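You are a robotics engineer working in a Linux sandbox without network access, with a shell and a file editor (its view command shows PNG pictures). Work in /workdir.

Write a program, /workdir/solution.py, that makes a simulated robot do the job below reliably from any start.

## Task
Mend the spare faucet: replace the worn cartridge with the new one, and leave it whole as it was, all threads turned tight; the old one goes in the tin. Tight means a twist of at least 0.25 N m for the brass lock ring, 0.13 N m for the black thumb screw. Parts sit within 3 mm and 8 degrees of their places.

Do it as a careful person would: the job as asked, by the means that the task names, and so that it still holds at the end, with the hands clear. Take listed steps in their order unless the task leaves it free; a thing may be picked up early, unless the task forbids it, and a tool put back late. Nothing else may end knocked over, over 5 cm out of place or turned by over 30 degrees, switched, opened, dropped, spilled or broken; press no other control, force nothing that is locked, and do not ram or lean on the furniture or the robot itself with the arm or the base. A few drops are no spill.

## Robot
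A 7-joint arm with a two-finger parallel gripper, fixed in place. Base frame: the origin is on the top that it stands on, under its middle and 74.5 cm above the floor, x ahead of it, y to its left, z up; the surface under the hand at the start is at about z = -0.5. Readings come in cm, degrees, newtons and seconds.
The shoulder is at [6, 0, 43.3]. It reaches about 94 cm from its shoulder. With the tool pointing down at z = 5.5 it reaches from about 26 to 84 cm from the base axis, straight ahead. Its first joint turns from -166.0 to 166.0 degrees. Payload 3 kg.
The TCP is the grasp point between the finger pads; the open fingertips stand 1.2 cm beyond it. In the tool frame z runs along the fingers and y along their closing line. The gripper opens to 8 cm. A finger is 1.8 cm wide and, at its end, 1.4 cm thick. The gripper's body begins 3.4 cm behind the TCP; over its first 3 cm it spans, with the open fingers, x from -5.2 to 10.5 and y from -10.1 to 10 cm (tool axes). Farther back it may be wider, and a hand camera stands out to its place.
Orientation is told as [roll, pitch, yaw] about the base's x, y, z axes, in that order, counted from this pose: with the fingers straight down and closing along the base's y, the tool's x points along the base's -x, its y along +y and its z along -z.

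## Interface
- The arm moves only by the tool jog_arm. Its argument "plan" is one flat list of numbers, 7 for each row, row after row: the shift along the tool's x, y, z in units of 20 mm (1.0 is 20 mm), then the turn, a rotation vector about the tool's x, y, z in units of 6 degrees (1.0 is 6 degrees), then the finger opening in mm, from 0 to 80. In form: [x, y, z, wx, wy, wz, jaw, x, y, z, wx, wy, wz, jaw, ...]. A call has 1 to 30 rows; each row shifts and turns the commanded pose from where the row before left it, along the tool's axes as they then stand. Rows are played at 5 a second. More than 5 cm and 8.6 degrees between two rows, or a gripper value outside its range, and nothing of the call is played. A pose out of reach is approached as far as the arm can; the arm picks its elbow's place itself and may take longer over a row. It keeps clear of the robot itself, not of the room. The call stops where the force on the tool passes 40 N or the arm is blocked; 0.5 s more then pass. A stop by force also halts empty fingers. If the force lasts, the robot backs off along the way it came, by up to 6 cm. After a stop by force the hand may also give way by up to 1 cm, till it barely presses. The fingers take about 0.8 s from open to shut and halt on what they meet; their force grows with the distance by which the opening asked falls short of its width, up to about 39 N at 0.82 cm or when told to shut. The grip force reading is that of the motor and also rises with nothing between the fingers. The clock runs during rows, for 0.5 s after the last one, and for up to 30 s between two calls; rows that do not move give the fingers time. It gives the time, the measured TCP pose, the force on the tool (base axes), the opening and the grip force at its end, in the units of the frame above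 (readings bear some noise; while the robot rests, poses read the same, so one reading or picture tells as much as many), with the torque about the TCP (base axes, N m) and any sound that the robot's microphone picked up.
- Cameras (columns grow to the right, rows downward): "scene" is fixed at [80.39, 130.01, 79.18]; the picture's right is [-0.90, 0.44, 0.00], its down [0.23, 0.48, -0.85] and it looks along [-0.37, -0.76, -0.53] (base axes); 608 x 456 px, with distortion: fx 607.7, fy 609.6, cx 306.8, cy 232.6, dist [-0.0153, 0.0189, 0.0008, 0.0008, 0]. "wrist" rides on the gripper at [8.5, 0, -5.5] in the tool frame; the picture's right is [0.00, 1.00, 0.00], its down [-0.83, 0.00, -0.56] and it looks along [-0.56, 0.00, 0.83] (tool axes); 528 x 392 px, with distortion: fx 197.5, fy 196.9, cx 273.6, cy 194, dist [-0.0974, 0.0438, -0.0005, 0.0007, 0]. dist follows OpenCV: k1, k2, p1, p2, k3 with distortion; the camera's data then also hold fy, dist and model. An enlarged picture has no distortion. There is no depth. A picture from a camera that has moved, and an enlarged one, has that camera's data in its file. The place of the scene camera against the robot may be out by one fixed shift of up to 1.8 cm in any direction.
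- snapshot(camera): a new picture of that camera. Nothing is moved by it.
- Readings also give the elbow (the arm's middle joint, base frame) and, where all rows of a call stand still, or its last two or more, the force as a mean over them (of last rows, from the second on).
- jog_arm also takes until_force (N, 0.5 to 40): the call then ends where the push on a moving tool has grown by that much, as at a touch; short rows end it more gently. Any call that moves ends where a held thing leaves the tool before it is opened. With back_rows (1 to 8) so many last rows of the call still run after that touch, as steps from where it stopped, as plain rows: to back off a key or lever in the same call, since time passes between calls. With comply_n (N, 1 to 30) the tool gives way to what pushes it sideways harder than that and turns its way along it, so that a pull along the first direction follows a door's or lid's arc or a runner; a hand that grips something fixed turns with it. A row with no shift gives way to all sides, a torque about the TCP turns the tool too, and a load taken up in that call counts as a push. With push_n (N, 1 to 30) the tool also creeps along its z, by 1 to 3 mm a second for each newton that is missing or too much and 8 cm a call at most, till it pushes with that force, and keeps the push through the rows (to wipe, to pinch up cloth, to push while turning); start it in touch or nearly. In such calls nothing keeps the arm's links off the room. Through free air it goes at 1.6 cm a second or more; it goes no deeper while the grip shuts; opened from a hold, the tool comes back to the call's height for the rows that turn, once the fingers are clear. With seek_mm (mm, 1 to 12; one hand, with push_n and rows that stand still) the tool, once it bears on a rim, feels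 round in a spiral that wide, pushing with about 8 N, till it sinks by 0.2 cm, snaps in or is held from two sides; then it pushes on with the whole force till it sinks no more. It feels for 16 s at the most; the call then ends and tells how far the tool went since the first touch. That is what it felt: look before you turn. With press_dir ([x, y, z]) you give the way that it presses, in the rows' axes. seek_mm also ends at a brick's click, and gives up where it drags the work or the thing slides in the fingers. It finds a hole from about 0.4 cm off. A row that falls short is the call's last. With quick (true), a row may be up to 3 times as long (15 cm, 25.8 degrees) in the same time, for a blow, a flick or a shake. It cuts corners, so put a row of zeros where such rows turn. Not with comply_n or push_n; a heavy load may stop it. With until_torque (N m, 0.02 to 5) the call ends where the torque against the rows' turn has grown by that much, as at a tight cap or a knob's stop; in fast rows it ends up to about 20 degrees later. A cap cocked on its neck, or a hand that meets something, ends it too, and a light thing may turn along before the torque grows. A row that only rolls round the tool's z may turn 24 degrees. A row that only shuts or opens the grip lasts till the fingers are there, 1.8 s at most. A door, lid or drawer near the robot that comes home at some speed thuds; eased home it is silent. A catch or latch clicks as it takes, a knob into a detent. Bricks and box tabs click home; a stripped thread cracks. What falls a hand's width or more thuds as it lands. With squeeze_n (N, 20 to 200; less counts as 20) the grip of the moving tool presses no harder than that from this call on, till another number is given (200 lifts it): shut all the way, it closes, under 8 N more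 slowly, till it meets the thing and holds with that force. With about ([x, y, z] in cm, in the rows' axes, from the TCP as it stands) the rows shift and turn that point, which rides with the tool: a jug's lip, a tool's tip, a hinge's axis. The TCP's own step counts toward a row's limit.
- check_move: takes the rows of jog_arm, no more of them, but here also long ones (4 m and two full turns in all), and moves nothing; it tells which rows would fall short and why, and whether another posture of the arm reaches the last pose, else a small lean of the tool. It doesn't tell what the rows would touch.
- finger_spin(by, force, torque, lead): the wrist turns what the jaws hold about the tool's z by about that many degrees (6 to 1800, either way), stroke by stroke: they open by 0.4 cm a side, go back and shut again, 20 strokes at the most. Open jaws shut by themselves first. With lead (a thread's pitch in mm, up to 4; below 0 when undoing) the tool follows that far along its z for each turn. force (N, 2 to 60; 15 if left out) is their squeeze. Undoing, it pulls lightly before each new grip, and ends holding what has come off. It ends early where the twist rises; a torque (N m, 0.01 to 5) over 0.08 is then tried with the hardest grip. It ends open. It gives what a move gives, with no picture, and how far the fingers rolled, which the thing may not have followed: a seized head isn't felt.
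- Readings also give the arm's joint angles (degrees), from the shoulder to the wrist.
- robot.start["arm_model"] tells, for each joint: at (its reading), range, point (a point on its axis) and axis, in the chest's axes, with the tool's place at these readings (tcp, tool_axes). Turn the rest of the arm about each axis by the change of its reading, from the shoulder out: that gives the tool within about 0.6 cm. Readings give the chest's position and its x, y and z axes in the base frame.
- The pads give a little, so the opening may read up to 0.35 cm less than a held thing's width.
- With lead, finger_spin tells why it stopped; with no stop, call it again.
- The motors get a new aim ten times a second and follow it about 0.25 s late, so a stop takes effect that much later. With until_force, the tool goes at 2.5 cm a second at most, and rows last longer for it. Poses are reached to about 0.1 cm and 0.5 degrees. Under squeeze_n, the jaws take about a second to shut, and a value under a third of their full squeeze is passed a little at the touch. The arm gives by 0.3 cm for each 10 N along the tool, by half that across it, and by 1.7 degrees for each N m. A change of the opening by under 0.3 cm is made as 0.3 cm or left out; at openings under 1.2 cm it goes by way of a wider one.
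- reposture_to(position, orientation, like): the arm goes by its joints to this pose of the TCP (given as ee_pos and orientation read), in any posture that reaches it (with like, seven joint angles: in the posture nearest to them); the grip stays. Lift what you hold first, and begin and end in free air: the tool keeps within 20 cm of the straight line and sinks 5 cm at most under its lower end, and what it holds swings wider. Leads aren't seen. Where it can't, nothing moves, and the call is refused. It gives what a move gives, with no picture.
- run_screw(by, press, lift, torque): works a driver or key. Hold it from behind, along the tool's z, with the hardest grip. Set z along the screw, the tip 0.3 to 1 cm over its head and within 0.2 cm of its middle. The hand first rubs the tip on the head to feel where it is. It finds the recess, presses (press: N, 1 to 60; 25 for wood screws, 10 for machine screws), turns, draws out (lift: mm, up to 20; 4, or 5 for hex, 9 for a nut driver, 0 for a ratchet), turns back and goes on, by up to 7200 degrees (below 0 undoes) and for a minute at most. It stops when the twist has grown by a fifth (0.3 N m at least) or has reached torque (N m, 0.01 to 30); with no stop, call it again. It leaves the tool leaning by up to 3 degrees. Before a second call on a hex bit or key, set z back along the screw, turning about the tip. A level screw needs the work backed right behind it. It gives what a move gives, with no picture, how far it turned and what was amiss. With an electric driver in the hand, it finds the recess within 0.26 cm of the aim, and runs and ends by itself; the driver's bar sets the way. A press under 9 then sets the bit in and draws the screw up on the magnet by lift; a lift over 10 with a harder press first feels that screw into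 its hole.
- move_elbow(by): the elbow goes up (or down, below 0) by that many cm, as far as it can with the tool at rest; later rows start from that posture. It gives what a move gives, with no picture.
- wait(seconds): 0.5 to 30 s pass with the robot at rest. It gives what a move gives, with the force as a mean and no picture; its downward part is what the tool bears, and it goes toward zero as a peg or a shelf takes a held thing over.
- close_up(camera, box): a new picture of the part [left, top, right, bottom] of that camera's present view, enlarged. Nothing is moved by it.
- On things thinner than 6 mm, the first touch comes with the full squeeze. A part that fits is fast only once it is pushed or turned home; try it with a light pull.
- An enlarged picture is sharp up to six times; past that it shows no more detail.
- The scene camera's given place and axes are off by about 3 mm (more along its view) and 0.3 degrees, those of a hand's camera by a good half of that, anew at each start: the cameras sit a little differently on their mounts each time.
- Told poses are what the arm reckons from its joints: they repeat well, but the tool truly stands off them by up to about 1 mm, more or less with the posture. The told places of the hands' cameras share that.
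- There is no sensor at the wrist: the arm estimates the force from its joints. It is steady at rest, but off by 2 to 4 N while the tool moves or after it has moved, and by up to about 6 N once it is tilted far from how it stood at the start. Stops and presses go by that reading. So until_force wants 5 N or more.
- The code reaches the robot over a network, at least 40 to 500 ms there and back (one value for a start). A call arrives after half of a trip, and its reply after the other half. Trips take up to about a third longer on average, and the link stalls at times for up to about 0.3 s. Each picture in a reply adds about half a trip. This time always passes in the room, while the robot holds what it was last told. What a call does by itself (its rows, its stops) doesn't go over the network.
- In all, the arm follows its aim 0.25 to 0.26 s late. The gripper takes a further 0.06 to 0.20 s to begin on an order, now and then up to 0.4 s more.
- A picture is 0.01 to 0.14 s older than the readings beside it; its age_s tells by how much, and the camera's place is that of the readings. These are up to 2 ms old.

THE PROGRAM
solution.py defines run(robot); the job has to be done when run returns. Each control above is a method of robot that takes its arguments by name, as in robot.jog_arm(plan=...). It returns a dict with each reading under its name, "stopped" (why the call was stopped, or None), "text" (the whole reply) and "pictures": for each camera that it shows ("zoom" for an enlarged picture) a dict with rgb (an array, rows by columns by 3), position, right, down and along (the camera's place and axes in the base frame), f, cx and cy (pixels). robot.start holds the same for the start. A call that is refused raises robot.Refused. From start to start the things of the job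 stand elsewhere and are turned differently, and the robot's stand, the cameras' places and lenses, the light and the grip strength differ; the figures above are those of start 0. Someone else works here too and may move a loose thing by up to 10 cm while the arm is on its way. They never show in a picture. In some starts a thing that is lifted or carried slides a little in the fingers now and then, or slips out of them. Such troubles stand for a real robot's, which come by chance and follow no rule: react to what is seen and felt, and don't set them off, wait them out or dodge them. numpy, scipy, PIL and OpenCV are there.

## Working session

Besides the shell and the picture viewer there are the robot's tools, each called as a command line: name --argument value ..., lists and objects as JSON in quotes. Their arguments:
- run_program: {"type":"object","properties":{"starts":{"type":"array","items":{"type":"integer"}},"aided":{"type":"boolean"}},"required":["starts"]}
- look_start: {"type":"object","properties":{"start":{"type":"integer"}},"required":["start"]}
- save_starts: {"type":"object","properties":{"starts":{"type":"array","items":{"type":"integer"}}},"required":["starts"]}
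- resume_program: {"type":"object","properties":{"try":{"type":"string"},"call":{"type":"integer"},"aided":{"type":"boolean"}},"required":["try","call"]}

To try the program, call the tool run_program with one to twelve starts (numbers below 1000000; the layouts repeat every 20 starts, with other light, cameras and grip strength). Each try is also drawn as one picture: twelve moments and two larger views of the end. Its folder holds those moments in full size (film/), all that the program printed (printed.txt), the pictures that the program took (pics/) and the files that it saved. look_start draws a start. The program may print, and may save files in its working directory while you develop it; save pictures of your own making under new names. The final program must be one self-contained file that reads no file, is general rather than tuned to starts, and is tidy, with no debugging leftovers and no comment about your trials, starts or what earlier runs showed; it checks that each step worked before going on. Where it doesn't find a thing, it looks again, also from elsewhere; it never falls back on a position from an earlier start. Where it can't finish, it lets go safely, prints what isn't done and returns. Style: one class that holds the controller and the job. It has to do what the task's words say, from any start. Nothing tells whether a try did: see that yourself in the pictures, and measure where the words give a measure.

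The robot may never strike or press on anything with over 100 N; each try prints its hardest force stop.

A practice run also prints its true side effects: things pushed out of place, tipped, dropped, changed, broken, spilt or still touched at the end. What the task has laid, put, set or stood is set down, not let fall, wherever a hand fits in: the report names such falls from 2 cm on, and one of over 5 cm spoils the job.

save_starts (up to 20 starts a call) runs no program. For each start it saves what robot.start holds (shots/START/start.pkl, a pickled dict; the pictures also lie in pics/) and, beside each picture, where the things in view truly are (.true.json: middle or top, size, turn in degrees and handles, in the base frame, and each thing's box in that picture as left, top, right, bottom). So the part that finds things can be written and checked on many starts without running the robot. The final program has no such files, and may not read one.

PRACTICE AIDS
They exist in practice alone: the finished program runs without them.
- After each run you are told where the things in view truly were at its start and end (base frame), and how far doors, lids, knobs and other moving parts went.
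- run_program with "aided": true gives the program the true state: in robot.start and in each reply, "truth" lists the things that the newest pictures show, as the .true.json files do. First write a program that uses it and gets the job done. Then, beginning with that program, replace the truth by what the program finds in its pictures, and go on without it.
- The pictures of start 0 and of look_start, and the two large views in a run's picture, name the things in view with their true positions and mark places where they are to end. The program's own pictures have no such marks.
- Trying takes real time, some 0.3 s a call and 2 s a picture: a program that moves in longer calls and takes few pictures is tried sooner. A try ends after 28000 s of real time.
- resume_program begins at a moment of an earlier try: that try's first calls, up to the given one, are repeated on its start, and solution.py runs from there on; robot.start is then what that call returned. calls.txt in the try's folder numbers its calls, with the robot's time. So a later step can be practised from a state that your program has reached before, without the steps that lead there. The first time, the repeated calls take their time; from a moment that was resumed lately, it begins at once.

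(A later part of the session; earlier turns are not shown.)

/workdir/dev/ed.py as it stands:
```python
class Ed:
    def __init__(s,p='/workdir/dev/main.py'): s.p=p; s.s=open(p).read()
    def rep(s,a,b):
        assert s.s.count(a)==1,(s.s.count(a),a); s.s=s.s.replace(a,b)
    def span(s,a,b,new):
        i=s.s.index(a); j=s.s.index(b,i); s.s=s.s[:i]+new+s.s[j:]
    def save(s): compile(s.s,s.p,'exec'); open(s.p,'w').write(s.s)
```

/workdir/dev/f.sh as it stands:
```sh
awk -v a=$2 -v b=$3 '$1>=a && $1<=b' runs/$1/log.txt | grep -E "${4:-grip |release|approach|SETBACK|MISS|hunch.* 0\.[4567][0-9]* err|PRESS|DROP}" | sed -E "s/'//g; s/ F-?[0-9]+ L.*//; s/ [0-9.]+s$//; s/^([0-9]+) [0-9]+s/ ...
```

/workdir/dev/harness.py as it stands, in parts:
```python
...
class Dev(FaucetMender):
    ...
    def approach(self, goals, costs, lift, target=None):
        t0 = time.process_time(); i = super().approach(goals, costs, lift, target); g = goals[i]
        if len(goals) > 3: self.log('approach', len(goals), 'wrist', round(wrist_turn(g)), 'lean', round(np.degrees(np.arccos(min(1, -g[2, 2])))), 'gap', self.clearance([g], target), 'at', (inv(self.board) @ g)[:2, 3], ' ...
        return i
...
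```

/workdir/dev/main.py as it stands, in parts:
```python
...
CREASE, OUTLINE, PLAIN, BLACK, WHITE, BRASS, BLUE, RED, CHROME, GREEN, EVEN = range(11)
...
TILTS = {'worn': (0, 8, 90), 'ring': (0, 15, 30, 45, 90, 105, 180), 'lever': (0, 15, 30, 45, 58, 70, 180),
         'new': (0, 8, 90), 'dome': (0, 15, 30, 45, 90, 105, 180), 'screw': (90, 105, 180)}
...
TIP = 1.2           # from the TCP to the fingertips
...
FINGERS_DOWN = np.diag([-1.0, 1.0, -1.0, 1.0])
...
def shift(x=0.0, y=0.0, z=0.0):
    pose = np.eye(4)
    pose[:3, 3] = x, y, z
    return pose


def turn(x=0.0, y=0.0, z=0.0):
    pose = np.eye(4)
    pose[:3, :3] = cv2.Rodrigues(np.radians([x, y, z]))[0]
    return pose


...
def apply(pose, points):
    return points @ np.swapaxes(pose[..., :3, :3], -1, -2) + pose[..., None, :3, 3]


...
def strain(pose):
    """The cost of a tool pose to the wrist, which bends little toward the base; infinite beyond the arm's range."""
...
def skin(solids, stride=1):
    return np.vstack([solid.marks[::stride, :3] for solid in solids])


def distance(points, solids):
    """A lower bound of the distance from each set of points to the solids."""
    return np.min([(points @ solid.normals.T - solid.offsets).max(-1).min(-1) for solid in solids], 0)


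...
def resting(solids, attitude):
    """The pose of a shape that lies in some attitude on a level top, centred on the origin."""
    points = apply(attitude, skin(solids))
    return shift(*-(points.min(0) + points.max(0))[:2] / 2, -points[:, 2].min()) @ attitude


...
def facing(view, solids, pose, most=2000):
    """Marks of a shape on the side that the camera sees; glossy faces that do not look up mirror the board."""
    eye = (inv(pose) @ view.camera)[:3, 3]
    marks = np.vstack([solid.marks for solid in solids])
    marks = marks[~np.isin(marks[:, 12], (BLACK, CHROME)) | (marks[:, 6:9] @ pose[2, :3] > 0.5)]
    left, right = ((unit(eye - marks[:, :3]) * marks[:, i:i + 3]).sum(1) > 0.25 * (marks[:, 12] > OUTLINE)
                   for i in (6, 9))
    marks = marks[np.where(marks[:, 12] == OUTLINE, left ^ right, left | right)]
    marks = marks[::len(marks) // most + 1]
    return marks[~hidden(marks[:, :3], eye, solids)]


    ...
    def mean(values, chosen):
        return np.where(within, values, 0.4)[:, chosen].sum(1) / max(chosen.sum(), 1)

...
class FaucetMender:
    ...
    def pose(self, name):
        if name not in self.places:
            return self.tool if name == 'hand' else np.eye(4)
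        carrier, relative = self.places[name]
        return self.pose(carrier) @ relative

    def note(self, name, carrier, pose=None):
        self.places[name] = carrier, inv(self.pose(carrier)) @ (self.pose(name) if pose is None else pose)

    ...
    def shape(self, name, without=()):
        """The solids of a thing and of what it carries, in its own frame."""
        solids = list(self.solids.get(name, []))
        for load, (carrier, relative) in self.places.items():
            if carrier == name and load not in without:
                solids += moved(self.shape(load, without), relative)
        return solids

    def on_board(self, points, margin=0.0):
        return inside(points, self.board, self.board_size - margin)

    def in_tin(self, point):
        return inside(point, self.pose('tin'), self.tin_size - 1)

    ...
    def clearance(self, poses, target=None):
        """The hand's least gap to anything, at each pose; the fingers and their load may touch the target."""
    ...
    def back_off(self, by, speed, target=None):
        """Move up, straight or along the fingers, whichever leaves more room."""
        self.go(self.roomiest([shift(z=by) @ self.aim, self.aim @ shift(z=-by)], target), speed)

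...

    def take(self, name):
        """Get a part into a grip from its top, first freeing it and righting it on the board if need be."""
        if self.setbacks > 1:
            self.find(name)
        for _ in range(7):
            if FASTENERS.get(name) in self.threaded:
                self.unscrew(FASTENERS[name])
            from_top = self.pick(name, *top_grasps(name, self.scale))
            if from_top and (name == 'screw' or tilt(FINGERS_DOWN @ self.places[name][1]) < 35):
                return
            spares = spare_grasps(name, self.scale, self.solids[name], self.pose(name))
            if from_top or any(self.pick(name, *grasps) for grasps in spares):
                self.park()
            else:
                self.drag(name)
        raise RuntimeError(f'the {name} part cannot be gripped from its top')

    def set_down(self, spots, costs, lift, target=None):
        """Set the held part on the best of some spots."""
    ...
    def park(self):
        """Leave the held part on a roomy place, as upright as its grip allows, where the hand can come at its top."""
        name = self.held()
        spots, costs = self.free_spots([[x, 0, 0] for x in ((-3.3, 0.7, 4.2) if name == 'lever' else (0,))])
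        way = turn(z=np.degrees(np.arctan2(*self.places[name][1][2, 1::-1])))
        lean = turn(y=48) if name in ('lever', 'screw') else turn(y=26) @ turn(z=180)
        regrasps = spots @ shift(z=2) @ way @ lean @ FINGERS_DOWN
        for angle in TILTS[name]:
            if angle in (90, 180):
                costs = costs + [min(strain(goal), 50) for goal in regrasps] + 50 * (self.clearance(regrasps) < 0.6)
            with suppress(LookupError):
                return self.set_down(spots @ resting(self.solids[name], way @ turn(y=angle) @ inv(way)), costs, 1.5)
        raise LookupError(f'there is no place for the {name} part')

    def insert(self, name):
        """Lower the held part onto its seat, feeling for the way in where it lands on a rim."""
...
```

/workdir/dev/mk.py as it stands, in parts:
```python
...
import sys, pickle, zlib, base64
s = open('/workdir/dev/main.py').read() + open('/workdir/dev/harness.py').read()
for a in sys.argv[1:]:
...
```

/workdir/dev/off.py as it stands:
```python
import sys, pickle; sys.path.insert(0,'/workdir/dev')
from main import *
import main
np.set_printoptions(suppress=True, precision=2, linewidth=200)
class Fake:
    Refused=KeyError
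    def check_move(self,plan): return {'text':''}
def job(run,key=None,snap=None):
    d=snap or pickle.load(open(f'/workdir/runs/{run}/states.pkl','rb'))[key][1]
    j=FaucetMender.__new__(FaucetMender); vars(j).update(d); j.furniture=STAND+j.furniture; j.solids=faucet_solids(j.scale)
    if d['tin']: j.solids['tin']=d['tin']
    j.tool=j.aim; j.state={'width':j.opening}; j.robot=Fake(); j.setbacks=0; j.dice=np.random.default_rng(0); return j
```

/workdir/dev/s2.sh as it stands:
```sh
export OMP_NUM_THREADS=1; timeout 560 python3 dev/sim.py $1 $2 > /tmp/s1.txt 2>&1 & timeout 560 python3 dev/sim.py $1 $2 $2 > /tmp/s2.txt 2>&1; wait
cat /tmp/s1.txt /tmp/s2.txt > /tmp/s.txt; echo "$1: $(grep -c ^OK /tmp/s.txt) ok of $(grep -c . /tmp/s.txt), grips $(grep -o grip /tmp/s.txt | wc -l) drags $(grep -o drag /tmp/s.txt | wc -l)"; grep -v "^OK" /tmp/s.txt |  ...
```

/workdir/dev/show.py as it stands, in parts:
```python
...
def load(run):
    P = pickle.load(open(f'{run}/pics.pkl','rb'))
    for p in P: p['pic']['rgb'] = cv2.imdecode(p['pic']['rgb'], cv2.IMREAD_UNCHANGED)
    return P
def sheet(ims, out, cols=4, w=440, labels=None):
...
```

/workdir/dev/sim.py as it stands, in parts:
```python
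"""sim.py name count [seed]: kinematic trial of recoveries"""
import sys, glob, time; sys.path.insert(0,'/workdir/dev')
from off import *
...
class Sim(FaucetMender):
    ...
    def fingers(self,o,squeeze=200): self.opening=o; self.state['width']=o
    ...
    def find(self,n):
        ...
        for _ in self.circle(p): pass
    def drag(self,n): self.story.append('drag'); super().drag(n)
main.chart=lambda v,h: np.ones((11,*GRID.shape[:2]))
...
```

run_program --starts '[72,73,74,75,76,77,78,79,80,81,82,83]' --aided true

```text
start 72: the program ran to its end; ended at 1051 s after 614 calls; force stops 0; side effects: none; picture: runs/048_start72/film.png
truly, at the start (base frame, cm): new cartridge middle [17.0, 26.5, 3.7], turned -163.0 degrees; tap lever middle [16.2, 44.2, 13.0], turned -101.0 degrees; chrome dome middle [19.4, 43.6, 10.2], turned -101.0 degrees; black thumb screw middle [19.4, 43.6, 13.7], turned -38.0 degrees; scrap top [14.3, 65.0, 0.6], turned -101.0 degrees; spare faucet middle [16.4, 44.2, 5.1], turned -101.0 degrees; tin middle [14.3, 65.0, 1.5], turned -101.0 degrees; tap parts board middle [14.2, 44.6, -0.2], turned -101.0 degrees
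truly, at the end (base frame, cm): tap lever middle [16.2, 44.2, 13.1], turned -103.0 degrees; chrome dome middle [19.3, 43.5, 10.2], turned -99.0 degrees; black thumb screw middle [19.3, 43.5, 13.6], turned -51.0 degrees; worn cartridge middle [14.2, 64.7, 4.1], turned -55.0 degrees; scrap top [14.2, 65.0, 0.6], turned -101.0 degrees; spare faucet middle [16.3, 44.1, 5.1], turned -102.0 degrees; tap parts board middle [14.2, 44.6, -0.2], turned -101.0 degrees; tap leaflet middle [40.1, 34.8, 12.4], turned -97.0 degrees; tin middle [14.2, 65.0, 1.5], turned -101.0 degrees
The faucet is mended.

start 73: the program ran to its end; ended at 3632 s after 1913 calls; force stops 0; side effects: none; picture: runs/048_start73/film.png
truly, at the start (base frame, cm): new cartridge middle [32.0, 13.5, 3.9], turned -140.0 degrees; tap lever middle [42.6, 27.5, 13.3], turned -142.0 degrees; chrome dome middle [44.6, 24.9, 10.5], turned -142.0 degrees; black thumb screw middle [44.6, 24.9, 14.0], turned -70.0 degrees; scrap top [55.6, 45.1, 0.8], turned -142.0 degrees; spare faucet middle [42.7, 27.3, 5.3], turned -142.0 degrees; tap parts board middle [41.3, 29.1, -0.1], turned -142.0 degrees; tin middle [55.6, 45.1, 1.8], turned -142.0 degrees
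truly, at the end (base frame, cm): tap lever middle [42.6, 27.5, 13.4], turned -142.0 degrees; chrome dome middle [44.6, 24.9, 10.5], turned -146.0 degrees; black thumb screw middle [44.6, 24.9, 13.9], turned -134.0 degrees; worn cartridge middle [55.6, 45.4, 4.3], turned -97.0 degrees; scrap top [55.6, 45.1, 0.8], turned -142.0 degrees; spare faucet middle [42.7, 27.3, 5.3], turned -142.0 degrees; tap parts board middle [41.3, 29.1, -0.1], turned -142.0 degrees; tap leaflet middle [53.3, 1.8, 13.4], turned -137.0 degrees; tin middle [55.6, 45.1, 1.8], turned -142.0 degrees
The faucet is mended.

start 74: the program ran to its end; ended at 3068 s after 1884 calls; force stops 0; side effects: bt screw on the floor; picture: runs/048_start74/film.png
truly, at the start (base frame, cm): new cartridge middle [46.0, 16.6, 3.7], turned -3.0 degrees; tap lever middle [54.0, 21.9, 13.1], turned -145.0 degrees; chrome dome middle [55.9, 19.3, 10.3], turned -145.0 degrees; black thumb screw middle [55.9, 19.3, 13.8], turned 174.0 degrees; scrap top [68.2, 39.0, 0.6], turned -145.0 degrees; tap leaflet middle [69.1, -2.4, 13.7], turned -154.0 degrees; spare faucet middle [54.1, 21.8, 5.2], turned -145.0 degrees
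truly, at the end (base frame, cm): tap lever middle [54.1, 22.0, 13.0], turned -146.0 degrees; chrome dome middle [55.9, 19.3, 10.3], turned -65.0 degrees; worn cartridge middle [68.3, 39.0, 4.1], turned -98.0 degrees; scrap top [68.2, 39.0, 0.6], turned -145.0 degrees; spare faucet middle [54.1, 21.8, 5.2], turned -145.0 degrees; tap parts board middle [52.9, 23.6, -0.2], turned -145.0 degrees; tap leaflet middle [69.1, -2.4, 13.7], turned -154.0 degrees; tin middle [68.2, 39.0, 1.5], turned -145.0 degrees
Not done (the screw part is nowhere to be seen): fit the thumb screw; tighten the thumb screw

start 75: the program ran to its end; ended at 1155 s after 655 calls; force stops 0; side effects: none; picture: runs/048_start75/film.png
truly, at the start (base frame, cm): new cartridge middle [53.3, 7.5, 4.0], turned 175.0 degrees; tap lever middle [56.4, 21.3, 13.3], turned -148.0 degrees; chrome dome middle [58.1, 18.6, 10.5], turned -148.0 degrees; black thumb screw middle [58.1, 18.6, 13.8], turned -148.0 degrees; scrap top [70.9, 37.4, 1.0], turned -148.0 degrees; spare faucet middle [56.5, 21.2, 5.4], turned -148.0 degrees; tap parts board middle [55.3, 23.0, 0.2], turned -148.0 degrees
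truly, at the end (base frame, cm): tap lever middle [56.4, 21.2, 13.3], turned -144.0 degrees; chrome dome middle [58.1, 18.6, 10.5], turned -151.0 degrees; black thumb screw middle [58.1, 18.6, 13.8], turned -112.0 degrees; worn cartridge middle [71.2, 37.5, 4.4], turned -102.0 degrees; scrap top [71.0, 37.4, 1.0], turned -147.0 degrees; spare faucet middle [56.6, 21.1, 5.4], turned -149.0 degrees; tap parts board middle [55.4, 23.0, 0.2], turned -147.0 degrees; tap leaflet middle [68.0, -4.6, 12.9], turned -153.0 degrees; tin middle [71.0, 37.4, 1.9], turned -147.0 degrees
The faucet is mended.

start 76: the program ran to its end; ended at 1208 s after 618 calls; force stops 0; side effects: none; picture: runs/048_start76/film.png
truly, at the start (base frame, cm): new cartridge middle [35.9, 17.4, 3.9], turned 116.0 degrees; tap lever middle [48.7, 34.4, 13.6], turned -132.0 degrees; chrome dome middle [51.1, 32.2, 10.7], turned -132.0 degrees; black thumb screw middle [51.1, 32.2, 14.2], turned 2.0 degrees; scrap top [57.9, 53.7, 0.7], turned -132.0 degrees; spare faucet middle [48.8, 34.3, 5.4], turned -132.0 degrees; tap parts board middle [47.1, 35.8, -0.1], turned -132.0 degrees
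truly, at the end (base frame, cm): tap lever middle [48.7, 34.5, 13.6], turned -133.0 degrees; chrome dome middle [51.1, 32.2, 10.7], turned -131.0 degrees; black thumb screw middle [51.1, 32.2, 14.1], turned -75.0 degrees; worn cartridge middle [58.2, 53.8, 4.3], turned -90.0 degrees; scrap top [58.0, 53.7, 0.7], turned -132.0 degrees; spare faucet middle [48.8, 34.3, 5.4], turned -133.0 degrees; tap parts board middle [47.2, 35.9, -0.1], turned -132.0 degrees; tap leaflet middle [71.1, 13.5, 13.7], turned -141.0 degrees; tin middle [58.0, 53.7, 1.7], turned -132.0 degrees
The faucet is mended.

start 77: the program ran to its end; ended at 1136 s after 626 calls; force stops 0; side effects: none; picture: runs/048_start77/film.png
truly, at the start (base frame, cm): new cartridge middle [45.5, 23.4, 3.5], turned 94.0 degrees; tap lever middle [55.2, 26.4, 12.9], turned -147.0 degrees; chrome dome middle [57.0, 23.7, 10.1], turned -147.0 degrees; black thumb screw middle [57.0, 23.7, 13.6], turned -128.0 degrees; scrap top [69.2, 42.5, 0.4], turned -147.0 degrees; tap leaflet middle [71.9, 1.8, 12.6], turned -139.0 degrees; spare faucet middle [55.3, 26.3, 4.9], turned -147.0 degrees; tap parts board middle [54.2, 28.1, -0.4], turned -147.0 degrees
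truly, at the end (base frame, cm): tap lever middle [55.3, 26.3, 13.0], turned -145.0 degrees; chrome dome middle [57.1, 23.6, 10.1], turned -129.0 degrees; black thumb screw middle [57.1, 23.6, 13.5], turned -57.0 degrees; worn cartridge middle [69.2, 42.5, 3.9], turned -101.0 degrees; scrap top [69.2, 42.5, 0.4], turned -147.0 degrees; spare faucet middle [55.4, 26.2, 4.9], turned -147.0 degrees; tap parts board middle [54.2, 28.1, -0.4], turned -147.0 degrees; tap leaflet middle [71.9, 1.8, 12.6], turned -139.0 degrees; tin middle [69.2, 42.5, 1.3], turned -147.0 degrees
The faucet is mended.

start 78: the program ran to its end; ended at 1855 s after 1104 calls; force stops 0; side effects: none; picture: runs/048_start78/film.png
truly, at the start (base frame, cm): new cartridge middle [42.4, 3.1, 3.6], turned 171.0 degrees; tap lever middle [56.0, 13.5, 13.1], turned -166.0 degrees; chrome dome middle [56.8, 10.4, 10.2], turned -166.0 degrees; black thumb screw middle [56.8, 10.4, 13.6], turned -166.0 degrees; scrap top [74.8, 24.2, 0.4], turned -166.0 degrees; tap leaflet middle [55.0, -12.9, 13.2], turned -165.0 degrees; spare faucet middle [56.1, 13.4, 5.0], turned -166.0 degrees; tap parts board middle [55.6, 15.5, -0.4], turned -166.0 degrees
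truly, at the end (base frame, cm): tap lever middle [33.1, 24.2, 0.8], turned -169.0 degrees; black thumb screw middle [35.6, 10.1, 1.1], turned 147.0 degrees; worn cartridge middle [74.6, 24.0, 3.9], turned -121.0 degrees; scrap top [74.8, 24.2, 0.4], turned -166.0 degrees; tap parts board middle [55.6, 15.6, -0.4], turned -166.0 degrees; spare faucet middle [56.1, 13.4, 5.0], turned -167.0 degrees; tap leaflet middle [55.0, -12.9, 13.2], turned -165.0 degrees; tin middle [74.8, 24.2, 1.3], turned -166.0 degrees
Not done (there is no place for the lever part): fit the lever; fit the thumb screw; tighten the thumb screw

start 79: the program ran to its end; ended at 1058 s after 631 calls; force stops 0; side effects: none; picture: runs/048_start79/film.png
truly, at the start (base frame, cm): new cartridge middle [44.5, 25.9, 3.6], turned 103.0 degrees; tap lever middle [49.2, 40.6, 13.3], turned -133.0 degrees; chrome dome middle [51.5, 38.4, 10.3], turned -133.0 degrees; black thumb screw middle [51.5, 38.4, 13.8], turned -68.0 degrees; scrap top [58.6, 59.4, 0.5], turned -133.0 degrees; spare faucet middle [49.3, 40.5, 5.1], turned -133.0 degrees; tap parts board middle [47.6, 42.1, -0.4], turned -133.0 degrees; tap leaflet middle [69.7, 22.2, 12.4], turned -132.0 degrees
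truly, at the end (base frame, cm): tap lever middle [49.2, 40.7, 13.3], turned -135.0 degrees; chrome dome middle [51.5, 38.4, 10.3], turned -151.0 degrees; black thumb screw middle [51.5, 38.4, 13.8], turned 1.0 degrees; worn cartridge middle [56.9, 57.7, 4.0], turned -90.0 degrees; scrap top [58.6, 59.5, 0.5], turned -133.0 degrees; spare faucet middle [49.2, 40.5, 5.1], turned -134.0 degrees; tap parts board middle [47.6, 42.1, -0.4], turned -133.0 degrees; tap leaflet middle [69.7, 22.2, 12.4], turned -132.0 degrees; tin middle [58.6, 59.5, 1.4], turned -133.0 degrees
The faucet is mended.

start 80: the program ran to its end; ended at 1171 s after 701 calls; force stops 0; side effects: none; picture: runs/048_start80/film.png
truly, at the start (base frame, cm): new cartridge middle [30.3, 18.6, 4.0], turned -57.0 degrees; tap lever middle [36.9, 33.5, 13.9], turned -138.0 degrees; chrome dome middle [39.1, 31.0, 10.9], turned -138.0 degrees; black thumb screw middle [39.1, 31.0, 14.4], turned -138.0 degrees; scrap top [48.4, 51.6, 0.9], turned -138.0 degrees; tap leaflet middle [51.2, 8.4, 13.4], turned -136.0 degrees
truly, at the end (base frame, cm): tap lever middle [36.8, 33.4, 13.9], turned -135.0 degrees; chrome dome middle [39.1, 31.0, 10.9], turned -140.0 degrees; black thumb screw middle [39.1, 31.0, 14.4], turned 7.0 degrees; worn cartridge middle [48.4, 51.5, 4.5], turned -180.0 degrees; scrap top [48.4, 51.6, 0.9], turned -138.0 degrees; spare faucet middle [37.0, 33.4, 5.5], turned -139.0 degrees; tap parts board middle [35.6, 35.0, 0.0], turned -138.0 degrees; tap leaflet middle [51.2, 8.4, 13.4], turned -136.0 degrees; tin middle [48.4, 51.6, 1.8], turned -138.0 degrees
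The faucet is mended.

start 81: the program ran to its end; ended at 1031 s after 628 calls; force stops 0; side effects: none; picture: runs/048_start81/film.png
truly, at the start (base frame, cm): new cartridge middle [21.2, 30.7, 3.5], turned -32.0 degrees; tap lever middle [21.1, 47.2, 13.1], turned -101.0 degrees; chrome dome middle [24.3, 46.5, 10.2], turned -101.0 degrees; black thumb screw middle [24.3, 46.5, 13.7], turned 116.0 degrees; scrap top [19.2, 69.1, 0.3], turned -101.0 degrees; tap leaflet middle [46.1, 34.2, 13.0], turned -100.0 degrees; spare faucet middle [21.2, 47.1, 4.9], turned -101.0 degrees; tap parts board middle [19.0, 47.6, -0.5], turned -101.0 degrees
truly, at the end (base frame, cm): tap lever middle [21.1, 47.2, 13.1], turned -98.0 degrees; chrome dome middle [24.4, 46.6, 10.2], turned -102.0 degrees; black thumb screw middle [24.4, 46.6, 13.6], turned -113.0 degrees; worn cartridge middle [19.2, 69.3, 3.8], turned -56.0 degrees; scrap top [19.2, 69.1, 0.3], turned -101.0 degrees; spare faucet middle [21.3, 47.2, 4.9], turned -101.0 degrees; tap parts board middle [19.1, 47.6, -0.5], turned -101.0 degrees; tap leaflet middle [46.1, 34.2, 13.0], turned -100.0 degrees; tin middle [19.2, 69.1, 1.1], turned -101.0 degrees
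The faucet is mended.

start 82: the program ran to its end; ended at 1218 s after 772 calls; force stops 0; side effects: none; picture: runs/048_start82/film.png
truly, at the start (base frame, cm): new cartridge middle [51.4, 17.1, 3.8], turned 82.0 degrees; tap lever middle [54.6, 31.7, 13.1], turned -141.0 degrees; chrome dome middle [56.6, 29.2, 10.3], turned -141.0 degrees; black thumb screw middle [56.6, 29.2, 13.6], turned -141.0 degrees; scrap top [67.7, 49.6, 0.8], turned -141.0 degrees; spare faucet middle [54.7, 31.6, 5.2], turned -141.0 degrees; tap parts board middle [53.4, 33.3, 0.0], turned -141.0 degrees; tap leaflet middle [69.7, 10.2, 13.1], turned -140.0 degrees; tin middle [67.7, 49.6, 1.8], turned -141.0 degrees
truly, at the end (base frame, cm): tap lever middle [54.7, 31.6, 13.1], turned -139.0 degrees; chrome dome middle [56.7, 29.2, 10.3], turned -141.0 degrees; black thumb screw middle [56.7, 29.2, 13.6], turned 51.0 degrees; worn cartridge middle [66.2, 48.6, 4.2], turned -96.0 degrees; scrap top [67.7, 49.6, 0.8], turned -141.0 degrees; spare faucet middle [54.8, 31.6, 5.2], turned -142.0 degrees; tap parts board middle [53.4, 33.3, 0.0], turned -141.0 degrees; tap leaflet middle [69.7, 10.2, 13.1], turned -140.0 degrees; tin middle [67.7, 49.6, 1.8], turned -141.0 degrees
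The faucet is mended.

start 83: the program ran to its end; ended at 1228 s after 835 calls; force stops 0; side effects: none; picture: runs/048_start83/film.png
truly, at the start (base frame, cm): new cartridge middle [25.8, 16.5, 3.7], turned -78.0 degrees; tap lever middle [43.5, 32.7, 13.3], turned -141.0 degrees; chrome dome middle [45.5, 30.2, 10.4], turned -141.0 degrees; black thumb screw middle [45.5, 30.2, 13.8], turned -36.0 degrees; scrap top [55.4, 50.1, 0.7], turned -141.0 degrees; spare faucet middle [43.6, 32.6, 5.2], turned -141.0 degrees; tap parts board middle [42.2, 34.3, -0.2], turned -141.0 degrees
truly, at the end (base frame, cm): tap lever middle [43.7, 32.8, 13.3], turned -143.0 degrees; chrome dome middle [45.6, 30.2, 10.4], turned -142.0 degrees; black thumb screw middle [45.6, 30.2, 13.8], turned 33.0 degrees; worn cartridge middle [55.3, 50.0, 4.1], turned -95.0 degrees; scrap top [55.4, 50.1, 0.7], turned -141.0 degrees; spare faucet middle [43.7, 32.6, 5.2], turned -142.0 degrees; tap parts board middle [42.2, 34.4, -0.2], turned -141.0 degrees; tap leaflet middle [58.8, 7.6, 12.7], turned -131.0 degrees; tin middle [55.4, 50.1, 1.6], turned -141.0 degrees
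The faucet is mended.
```

```bash
cd /workdir && for r in runs/048_*; do echo "${r#runs/} $(grep SETBACK $r/log.txt | cut -d' ' -f1,5-8 | tr '\n' ';')"; done; P="grip |release|SETBACK|DRAG|MOVED|====|hunch [0-9]+ [a-z]+ [a-z]+ 0\.[4567]"; for s in 74 78; do echo "# $s"; n=$(grep SETBACK runs/048_start$s/log.txt | head -1| cut -d' ' -f1); bash dev/f.sh 048_start$s $((n-15)) 2000 "$P" 100 | sed -E 's/\[-?[0-9.]+, .*\]//' | grep -E "lever|screw|SETB" | head -30; done
```

```text
048_start72 
048_start73 179 a part slipped out;1629 the lever part cannot;1672 a part slipped out;
048_start74 494 a part slipped out;689 the screw part sits;961 the screw part is;1205 the screw part is;1433 the screw part is;1665 the screw part is;1882 the screw part is;
048_start75 
048_start76 
048_start77 
048_start78 171 a part slipped out;744 a part slipped out;803 there is no place;878 there is no place;951 there is no place;1024 there is no place;1096 there is no place;
048_start79 
048_start80 361 a part slipped out;
048_start81 
048_start82 
048_start83 
# 74
482 ==== fit lever elbow [ 8. 17. 9.]
490 grip lever 3.674 43.4 [-0.09 -0.06 0.28]  125.0
494 !! SETBACK a part slipped out of the fingers [fit, insert, reach, approach, approach, travel, pl
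495 !! MOVED screw [35.7 11.7 1.5] [37. 10.4 1.3] 90 tool [34.17 21.22 15.42]
534 hunch 71 lever room 0.637 err [-0.04 0.02 0.11] tilt 0.0/0 yaw 0.5
572 hunch 80 screw room 0.463 err [0.09 0.06 0.26] tilt 90.2/90
638 hunch 95 screw room 0.481 err [0.09 0.08 0.25] tilt 90.2/90
647 grip lever 3.623 42.9 [0.03 0.01 0.02]  127.0
660 release lever faucet dz -0.032  tilt 0
670 ==== fit screw elbow [ 1. 17. 5.]
679 grip screw 1.965 42.5 [-0.11 0.07 0.03]  -41.0
689 !! SETBACK the screw part sits askew in the fingers [fit, insert] [8.1, 48.8, 5.5, 85.9, 17.9, 9
694 !! MOVED screw [37.3 47.4 -1.8] [ 35.4 99.2 -73.2] 114 tool [37.41 24.17 19.82]
695 !! MOVED screw [ 35.4 99.2 -73.2] [ 35.3 100.7 -73.8] 56 tool [37.43 24.16 19.81]
961 !! SETBACK the screw part is nowhere to be seen [fit, recover, find, search] [18.6, -12.2, 12.5,
1205 !! SETBACK the screw part is nowhere to be seen [fit, recover, find, search] [26.5, -11.9, 4.1,
1433 !! SETBACK the screw part is nowhere to be seen [fit, recover, find, search] [46.0, -12.4, -17.
1665 !! SETBACK the screw part is nowhere to be seen [fit, recover, find, search] [19.5, -12.2, 11.6
1882 !! SETBACK the screw part is nowhere to be seen [fit, recover, find, search] [18.3, -12.2, 13.0
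# 78
165 grip lever 3.643 42.4 [-0.02 0.02 -0.02]  -167.0
171 !! SETBACK a part slipped out of the fingers [remove, park, set_down, approach, approach, travel
172 !! MOVED screw [40.6 6.8 1.1] [35.5 10.1 1.1] 90 tool [46.62 14.12 16.15]
209 hunch 35 lever room 0.483 err [0.05 0.02 0.08] tilt 90.1/90 yaw 81.9
326 hunch 62 screw room 0.502 err [ 0.03 -0. 0.39] tilt 91.6/90
628 ==== fit lever elbow [2. 8. 3.]
630 DRAG lever [-2.91 9.18 2.29]
637 !! MOVED lever [46.3 2.7 1.6] [44.8 3.3 1.8] 122 tool [46.72 5.87 4.87]
638 !! MOVED lever [44.8 3.3 1.8] [43. 4.4 1.1] 176 tool [45.66 8.03 5.3 ]
689 hunch 106 lever room 0.63 err [ 0.03 -0.01 0.37] tilt 176.7/176 yaw 72.4
699 grip lever 2.076 42.5 [-0.05 0.08 0.06]  157.0
709 release lever room dz 0.321  tilt 177
728 hunch 113 lever room 0.616 err [-0.08 -0.05 0.42] tilt 176.6/176 yaw -7.6
739 grip lever 2.055 41.7 [-0.15 0.1 -0.06]  106.0
744 !! SETBACK a part slipped out of the fingers [fit, take, park, set_down, approach, approach, tra
790 hunch 125 lever room 0.667 err [-0.05 -0.16 0.33] tilt 169.5/169 yaw -2.3
800 grip lever 2.086 41.9 [-0.02 0.07 0.06]  -169.0
803 !! SETBACK there is no place for the lever part [fit, take, park] [7.2, 46.0, 33.5, 146.3, 66.1,
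806 release lever lost dz 0.0  tilt 170
852 hunch 138 lever room 0.659 err [-0.09 -0.15 0.3 ] tilt 168.6/169 yaw 12.1
865 hunch 141 lever room 0.638 err [-0.09 -0.15 0.35] tilt 168.1/169 yaw 8.3
875 grip lever 2.086 41.7 [0.09 0.09 0.1 ]  -170.0
878 !! SETBACK there is no place for the lever part [fit, take, park] [27.3, 38.7, 7.2, 155.3, 7.9, 
881 release lever lost dz 0.0  tilt 170
925 hunch 154 lever room 0.66 err [-0.05 -0.16 0.31] tilt 169.5/169 yaw -6.9
938 hunch 157 lever room 0.641 err [-0.04 -0.14 0.35] tilt 168.2/169 yaw 7.1
948 grip lever 2.086 42.3 [0.14 0.14 0.07]  -170.0
951 !! SETBACK there is no place for the lever part [fit, take, park] [25.5, 38.8, 10.0, 155.4, 13.0
954 release lever lost dz 0.0  tilt 170
998 hunch 170 lever room 0.661 err [-0.04 -0.14 0.32] tilt 169.9/169 yaw -15.6
```

```bash
cd /workdir && bash dev/f.sh 048_start74 670 700 "." 150; bash dev/f.sh 048_start78 790 806 "." 150;  bash dev/f.sh 048_start73 179 1750 "grip lever|grip screw|release (lever|screw)|SETB|DRAG|approach [0-9]{3}|==== fit l" 70 | sed -E 's/\[-?[0-9.]+, .*\]//' | tail -n +9
```

```text
670 PRESS lever 0.004 4
670 ==== fit screw elbow [ 1. 17. 5.]
675 approach 234 wrist -16 lean 38 gap [1.66] at [-1.15 19.12] r 34
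676 see #103 screw room 0.468 err [ 0.05 -0. 0.13] tilt 90.2/90 
679 grip screw 1.965 42.5 [-0.11 0.07 0.03] [2.8, -0.1, 1.4] -41.0
681 see #104 screw hand 0.448 err [ 0.02 -0.06 0.21] tilt 90.6/90 chg [ 0.12 -0.01 -0.11] [0. 0.5 0. ]
681 lifted screw 234 [1.4, -0.5, -2.3]
685 elbow 18.3 5.2 [0.03 0.08 0.08] 1.2
686 approach 18 wrist 100 lean 53 gap [1.78] at [-5.75 -0.58] r 54
687 see #105 faucet room 0.56 err [ 0.16 -0. -0.03] tilt 0.0/0 yaw 0.5 
688 MISS #106 screw hand 0.0 err [ 0.24 -0.03 -0.01] tilt 0.3/1 chg [0.04 0.01 0.02] [-0.1 -0.1 0.1]
689 MISS #107 screw hand 0.0 err [ 0.16 -0.01 0.01] tilt 0.7/1 chg [-0.05 0.01 0.08] [-0.1 0.7 0.1]
689 !! SETBACK the screw part sits askew in the fingers [fit, insert] [8.1, 48.8, 5.5, 85.9, 17.9, 93.8, -158.5]
693 heard thud
693 STOP stopped in row 24: the held thing left the tool; the commanded pose is 0.11 -21.8
694 heard thud, thud
694 !! MOVED screw [37.3 47.4 -1.8] [ 35.4 99.2 -73.2] 114 tool [37.41 24.17 19.82]
695 !! MOVED screw [ 35.4 99.2 -73.2] [ 35.3 100.7 -73.8] 56 tool [37.43 24.16 19.81]
698 elbow -30.7 -12.2 [0.03 0.01 0.08] 1.4
790 hunch 125 lever room 0.667 err [-0.05 -0.16 0.33] tilt 169.5/169 yaw -2.3
791 NOGRASP lever 39 [-0.1, -1.3, 0.2]
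796 approach 144 wrist 21 lean 4 gap [0.84] at [ 9.37 19.2 ] r 35
797 see #128 lever room 0.545 err [ 0.04 -0.53 0.28] tilt 169.5/169 yaw -2.2 
800 grip lever 2.086 41.9 [-0.02 0.07 0.06] [1.1, 1.7, -1.1] -169.0
802 see #129 lever hand 0.569 err [ 0.06 -0.48 0.24] tilt 167.9/169 yaw -2.8 chg [-0.05 0. -0.02] [-0.1 1.5 0.2]
802 lifted lever 144 [0.2, -1.2, -1.5]
803 !! SETBACK there is no place for the lever part [fit, take, park] [7.2, 46.0, 33.5, 146.3, 66.1, -21.0, -134.9]
806 release lever lost dz 0.0 [-0.2, 0.8, -2.4] tilt 170
504 DRAG lever [2.07 3.94 1.33]
508 approach 228 wrist -75 lean 0 gap [1.89] at [4.22 5. ] r 41
578 DRAG to [2.23 3.73 1.28]
580 DRAG lever [2.23 3.73 1.28]
585 approach 228 wrist -60 lean 0 gap [0.54] at [1.66 5.11] r 41
653 DRAG to [2.02 3.67 1.91]
655 DRAG lever [2.02 3.67 1.91]
660 approach 228 wrist -60 lean 0 gap [0.8] at [1.63 5.65] r 40
727 DRAG to [1.95 3.69 1.93]
729 DRAG lever [1.95 3.69 1.93]
734 approach 228 wrist -60 lean 0 gap [0.72] at [1.56 5.64] r 40
801 DRAG to [1.92 3.74 1.79]
803 DRAG lever [1.92 3.74 1.79]
808 approach 228 wrist -60 lean 0 gap [0.77] at [1.52 5.72] r 40
1166 DRAG to [2.8 4.29 4.34]
1168 DRAG lever [2.8 4.29 4.34]
1174 approach 228 wrist -60 lean 0 gap [0.8] at [1.58 5.92] r 40
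1553 DRAG to [2.98 4.19 4.48]
1555 DRAG lever [2.98 4.19 4.48]
1560 approach 228 wrist 45 lean 0 gap [0.71] at [1.57 5.99] r 40
1629 DRAG to [1.94 3.64 1.59]
1629 !! SETBACK the lever part cannot be gripped from its top [fit, ta
1638 approach 144 wrist -117 lean 12 gap [0.36] at [3.3 6.93] r 39
1642 grip lever 2.093 32.1 [-0.09 0.17 -0.12]  -118.0
1652 approach 470 wrist -6 lean 4 gap [2.38] at [ 1.16 16.41] r 29
1656 release lever room dz -0.136  tilt 4
1668 grip lever 3.627 32.6 [-0.01 -0.04 -0. ]  -8.0
1672 !! SETBACK a part slipped out of the fingers [fit, insert, reach,
```

```bash
cd /workdir && cat > /tmp/c.py <<'E'
import sys; sys.path.insert(0,'dev')
from show import *
ims=[];lab=[]
P=load('runs/048_start74')
for i in (103,104,106,107): ims.append(P[i]['pic']['rgb']); lab.append(f"74 {i} {P[i]['tag']}")
P=load('runs/048_start73'); I=[p for p in P if p['tag'].startswith('lever room') and 'ids' in p and p['result'][0]>.42]
for i in I[0]['ids'][:2]: ims.append(P[i]['pic']['rgb']); lab.append(f"73 {i} {P[i]['tag']}")
P=load('runs/048_start78')
for i in (35,130): ims.append(P[i]['pic']['rgb']); lab.append(f"78 {i} {P[i]['tag']}")
sheet(ims,'m1.png',4,400,lab)
E
python3 /tmp/c.py; sed -n 688,696p runs/048_start74/calls.txt; python3 -c "
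import pickle,numpy as np
np.set_printoptions(suppress=True,precision=1,linewidth=200)
for n,k,q,e,p,o in pickle.load(open('runs/048_start74/joints.pkl','rb')):
    if 686<=n<=695: print(n,k,np.array(p),np.array(o))"
```

```text
688 1177.4 s close_up
689 1178.0 s close_up
690 1179.3 s jog_arm
691 1179.4 s close_up
692 1183.2 s check_move
693 1188.4 s jog_arm
694 1189.4 s jog_arm
695 1190.7 s jog_arm
696 1190.8 s check_move
686 jog_arm [56.6 19.1 17.9] [  0.5 -52.7 164.9]
690 jog_arm [56.6 19.1 17.9] [  0.5 -52.6 164.9]
693 jog_arm [37.4 24.2 19.8] [-0.5 34.9 82.4]
694 jog_arm [37.4 24.2 19.8] [-0.4 34.9 82.5]
695 jog_arm [37.4 24.1 24.3] [-0.4 34.9 82.5]
```

View /workdir/m1.png

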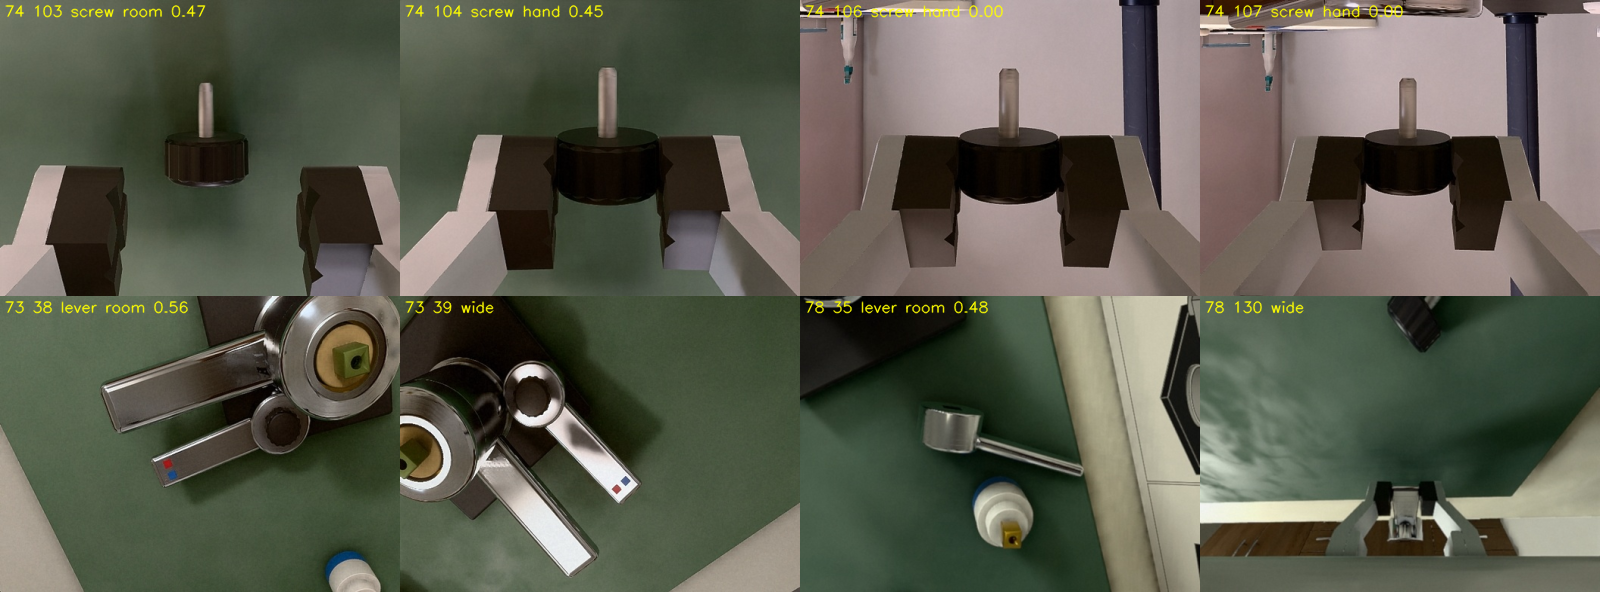

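```bash
cd /workdir && cat > /tmp/e.py <<'E'
import sys; sys.path.insert(0,'/workdir/dev')
from ed import Ed
e=Ed()
e.rep("""    marks = marks[~np.isin(marks[:, 12], (BLACK, CHROME)) | (marks[:, 6:9] @ pose[2, :3] > 0.5)]
""","")
e.rep("""    marks = marks[::len(marks) // most + 1]
""","""    mirrors = np.isin(marks[:, 12], (BLACK, CHROME)) & (marks[:, 6:9] @ pose[2, :3] < 0.5)
    if (marks[~mirrors, 12] > OUTLINE).sum() > 3:
        marks = marks[~mirrors]
    marks = marks[::len(marks) // most + 1]
""")
e.span("    def drag(self","    def take(",'''    def shove(self, name):
        """Push a loose part that the fingers cannot get round toward the open."""
        points = apply(self.pose(name), skin(self.solids[name]))
        if self.places[name][0] != 'room' or self.in_tin(points.mean(0)[:2]):
            raise LookupError(f'the hand cannot get at the {name} part')
        self.fingers(0.1)
        others = self.shape('room', [name]) + self.furniture
        strokes, costs = [], []
        for way in (turn(z=yaw) for yaw in range(0, 360, 20)):
            steps = way @ [shift(x) for x in (0, 2, 4)] @ inv(way)
            gaps = distance(apply(steps[1:], points), others)
            merit = 2 * gaps.min() + gaps.sum() + 6 * self.on_board(apply(steps[-1], points)[:, :2], 1).mean()
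            x, y, z = apply(inv(way), points).T
            for lane, spin, lean in product((y.mean(), y.min() + 1, y.max() - 1), range(0, 360, 45), (0, 30, -30)):
                met = abs(y - lane) < 1.4
                start = way @ shift(x[met].min() - 2, lane, z[met].max() - 0.8) @ turn(z=spin) @ turn(y=lean)
                strokes.append(steps @ start @ shift(z=TIP) @ FINGERS_DOWN)
                costs.append(abs(lane - y.mean()) + abs(lean) / 10 - merit)
        strokes = np.array(strokes)
        blocked = np.minimum(*(self.clearance(strokes[:, i], name) for i in (1, 2))) < 0.3
        stroke = strokes[self.approach(strokes[:, 0], np.where(blocked, np.inf, costs), 2.5)]
        if self.go(stroke[0], 2.0, 8):
            self.go(stroke[-1], 1.5, 8)
        self.back_off(3, 3, name)
        self.find(name)

''')
e.rep("self.drag(name)","self.shove(name)")
e.rep("""        for angle in TILTS[name]:
            if angle in (90, 180):
                costs = costs + [min(strain(goal), 50) for goal in regrasps] + 50 * (self.clearance(regrasps) < 0.6)
            with suppress(LookupError):
                return self.set_down(spots @ resting(self.solids[name], way @ turn(y=angle) @ inv(way)), costs, 1.5)
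""","""        bother = [min(strain(goal), 50) for goal in regrasps] + 50 * (self.clearance(regrasps) < 0.6)
        for gap, angle in product((0, 0.7), TILTS[name]):
            rest = shift(z=gap) @ resting(self.solids[name], way @ turn(y=angle) @ inv(way))
            with suppress(LookupError):
                return self.set_down(spots @ rest, costs + bother * (angle >= 90), 1.5)
""")
e.save()
h=Ed('/workdir/dev/harness.py'); h.s=h.s.replace('drag(','shove('); h.save()
h=Ed('/workdir/dev/sim.py'); h.rep("    def drag(self,n): self.story.append('drag'); super().drag(n)","""    def shove(self,n): self.story.append('drag'); self.pushed=n; super().shove(n)
    def go(self,goal,speed=10.0,force=None):
        if (speed,force)==(1.5,8): self.note(self.pushed,'room',shift(*0.8*(goal-self.aim)[:3,3])@self.pose(self.pushed))
        return super().go(goal,speed,force)"""); h.save()
E
python3 /tmp/e.py; for n in lever ring; do bash dev/s2.sh $n 15; done
```

```text
lever: 22 ok of 30, grips 86 drags 80
BAD 3 042_start16 [ 8. -5.] r60 drag grip2.0@15 !there is no place for  set180@15 drag !the hand cannot get at 5 101s
BAD 6 041_start55 [11.  0.] r54 drag drag drag drag drag drag drag !the lever part cannot  drag drag drag drag drag grip1.9@5 set180@5 grip1.9@40 set70@70 !the lever part
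BAD 8 042_start5 [12. -4.] r51 drag drag drag drag drag drag drag !the lever part cannot  drag drag drag drag drag drag drag !the lever part cannot  56 54s
BAD 9 042_start17 [ -2. -21.] r77 drag drag drag !out of reach [ 21.96   drag drag !out of reach [ 29.65   18 21s
BAD 10 041_start55 [ 8. -7.] r61 drag drag grip1.9@25 !there is no place for  9 76s
BAD 18 042_start5 [11.  7.] r40 grip2.1@0 set180@0 grip2.1@15 set180@15 grip2.1@15 set180@15 grip2.1@15 set180@15 grip2.1@15 set180@15 grip2.1@15 set180@15 grip2.1@15 set
BAD 25 041_start54 [8. 2.] r50 grip2.0@45 !there is no place for  set180@45 drag !the hand cannot get at 1 112s
BAD 28 041_start45 [14. -7.] r55 drag drag drag drag drag drag drag !the lever part cannot  drag drag drag drag drag drag drag !the lever part cannot  56 63s
Still running in the background as job /tmp/bash_jobs.1000/3ceb6557b98f (pid 12254).
```

```bash
cd /workdir && for n in new dome screw; do bash dev/s2.sh $n 15; done
```

```text
new: 28 ok of 30, grips 81 drags 29
BAD 12 042_start18 [ 8. -6.] r58 drag drag grip2.3@15 !there is no place for  set90@15 22 99s
BAD 13 044_start18 [10. 10.] r43 drag drag drag drag drag drag drag !the new part cannot be drag drag drag drag drag drag drag !the new part cannot be 56 68s
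dome: 28 ok of 30, grips 76 drags 13
BAD 25 041_start54 [ 2. 12.] r42 grip5.0@10 !out of reach [ 55.24   3 5s
BAD 27 042_start4 [10.  1.] r58 drag drag drag drag !no clear way within re drag !no clear way within re 12 18s
Still running in the background as job /tmp/bash_jobs.1000/fb4130f42d96 (pid 12290).
```

```bash
cd /workdir && ls && ls dev && wc -l dev/main.py && cat /tmp/bash_jobs.1000/3ceb6557b98f/stdout | tail -30; ps aux | grep sim.py | head
```

```text
dev
m1.png
m2.png
mont.py
pics
runs
shots
solution.py
start0
base.py
bench.py
bev.py
cal.pkl
cal.py
cases.pkl
collect.py
core.py
core0.py
dims.py
e1.py
e2.py
e3.py
ed.py
f.sh
fk.py
harness.py
lay.py
lg.sh
main.py
main_030.py
main_038.py
main_042.py
mk.py
off.py
s2.sh
show.py
sim.py
snap.py
t1.py
t10.py
t2.py
t3.py
t4.pkl
t4.py
t5.py
t6.py
t7.py
t8.py
t9.py
v1.py
v2.py
x1.py
x2.py
x3.py
x4.py
x5.py
x6.py
x7.py
1329 dev/main.py
lever: 22 ok of 30, grips 86 drags 80
BAD 3 042_start16 [ 8. -5.] r60 drag grip2.0@15 !there is no place for  set180@15 drag !the hand cannot get at 5 101s
BAD 6 041_start55 [11.  0.] r54 drag drag drag drag drag drag drag !the lever part cannot  drag drag drag drag drag grip1.9@5 set180@5 grip1.9@40 set70@70 !the lever part
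BAD 8 042_start5 [12. -4.] r51 drag drag drag drag drag drag drag !the lever part cannot  drag drag drag drag drag drag drag !the lever part cannot  56 54s
BAD 9 042_start17 [ -2. -21.] r77 drag drag drag !out of reach [ 21.96   drag drag !out of reach [ 29.65   18 21s
BAD 10 041_start55 [ 8. -7.] r61 drag drag grip1.9@25 !there is no place for  9 76s
BAD 18 042_start5 [11.  7.] r40 grip2.1@0 set180@0 grip2.1@15 set180@15 grip2.1@15 set180@15 grip2.1@15 set180@15 grip2.1@15 set180@15 grip2.1@15 set180@15 grip2.1@15 set
BAD 25 041_start54 [8. 2.] r50 grip2.0@45 !there is no place for  set180@45 drag !the hand cannot get at 1 112s
BAD 28 041_start45 [14. -7.] r55 drag drag drag drag drag drag drag !the lever part cannot  drag drag drag drag drag drag drag !the lever part cannot  56 63s
ring: 13 ok of 15, grips 0 drags 0
agent    12484  0.0  0.0   4320  2660 ?        S    15:13   0:00 grep sim.py
```

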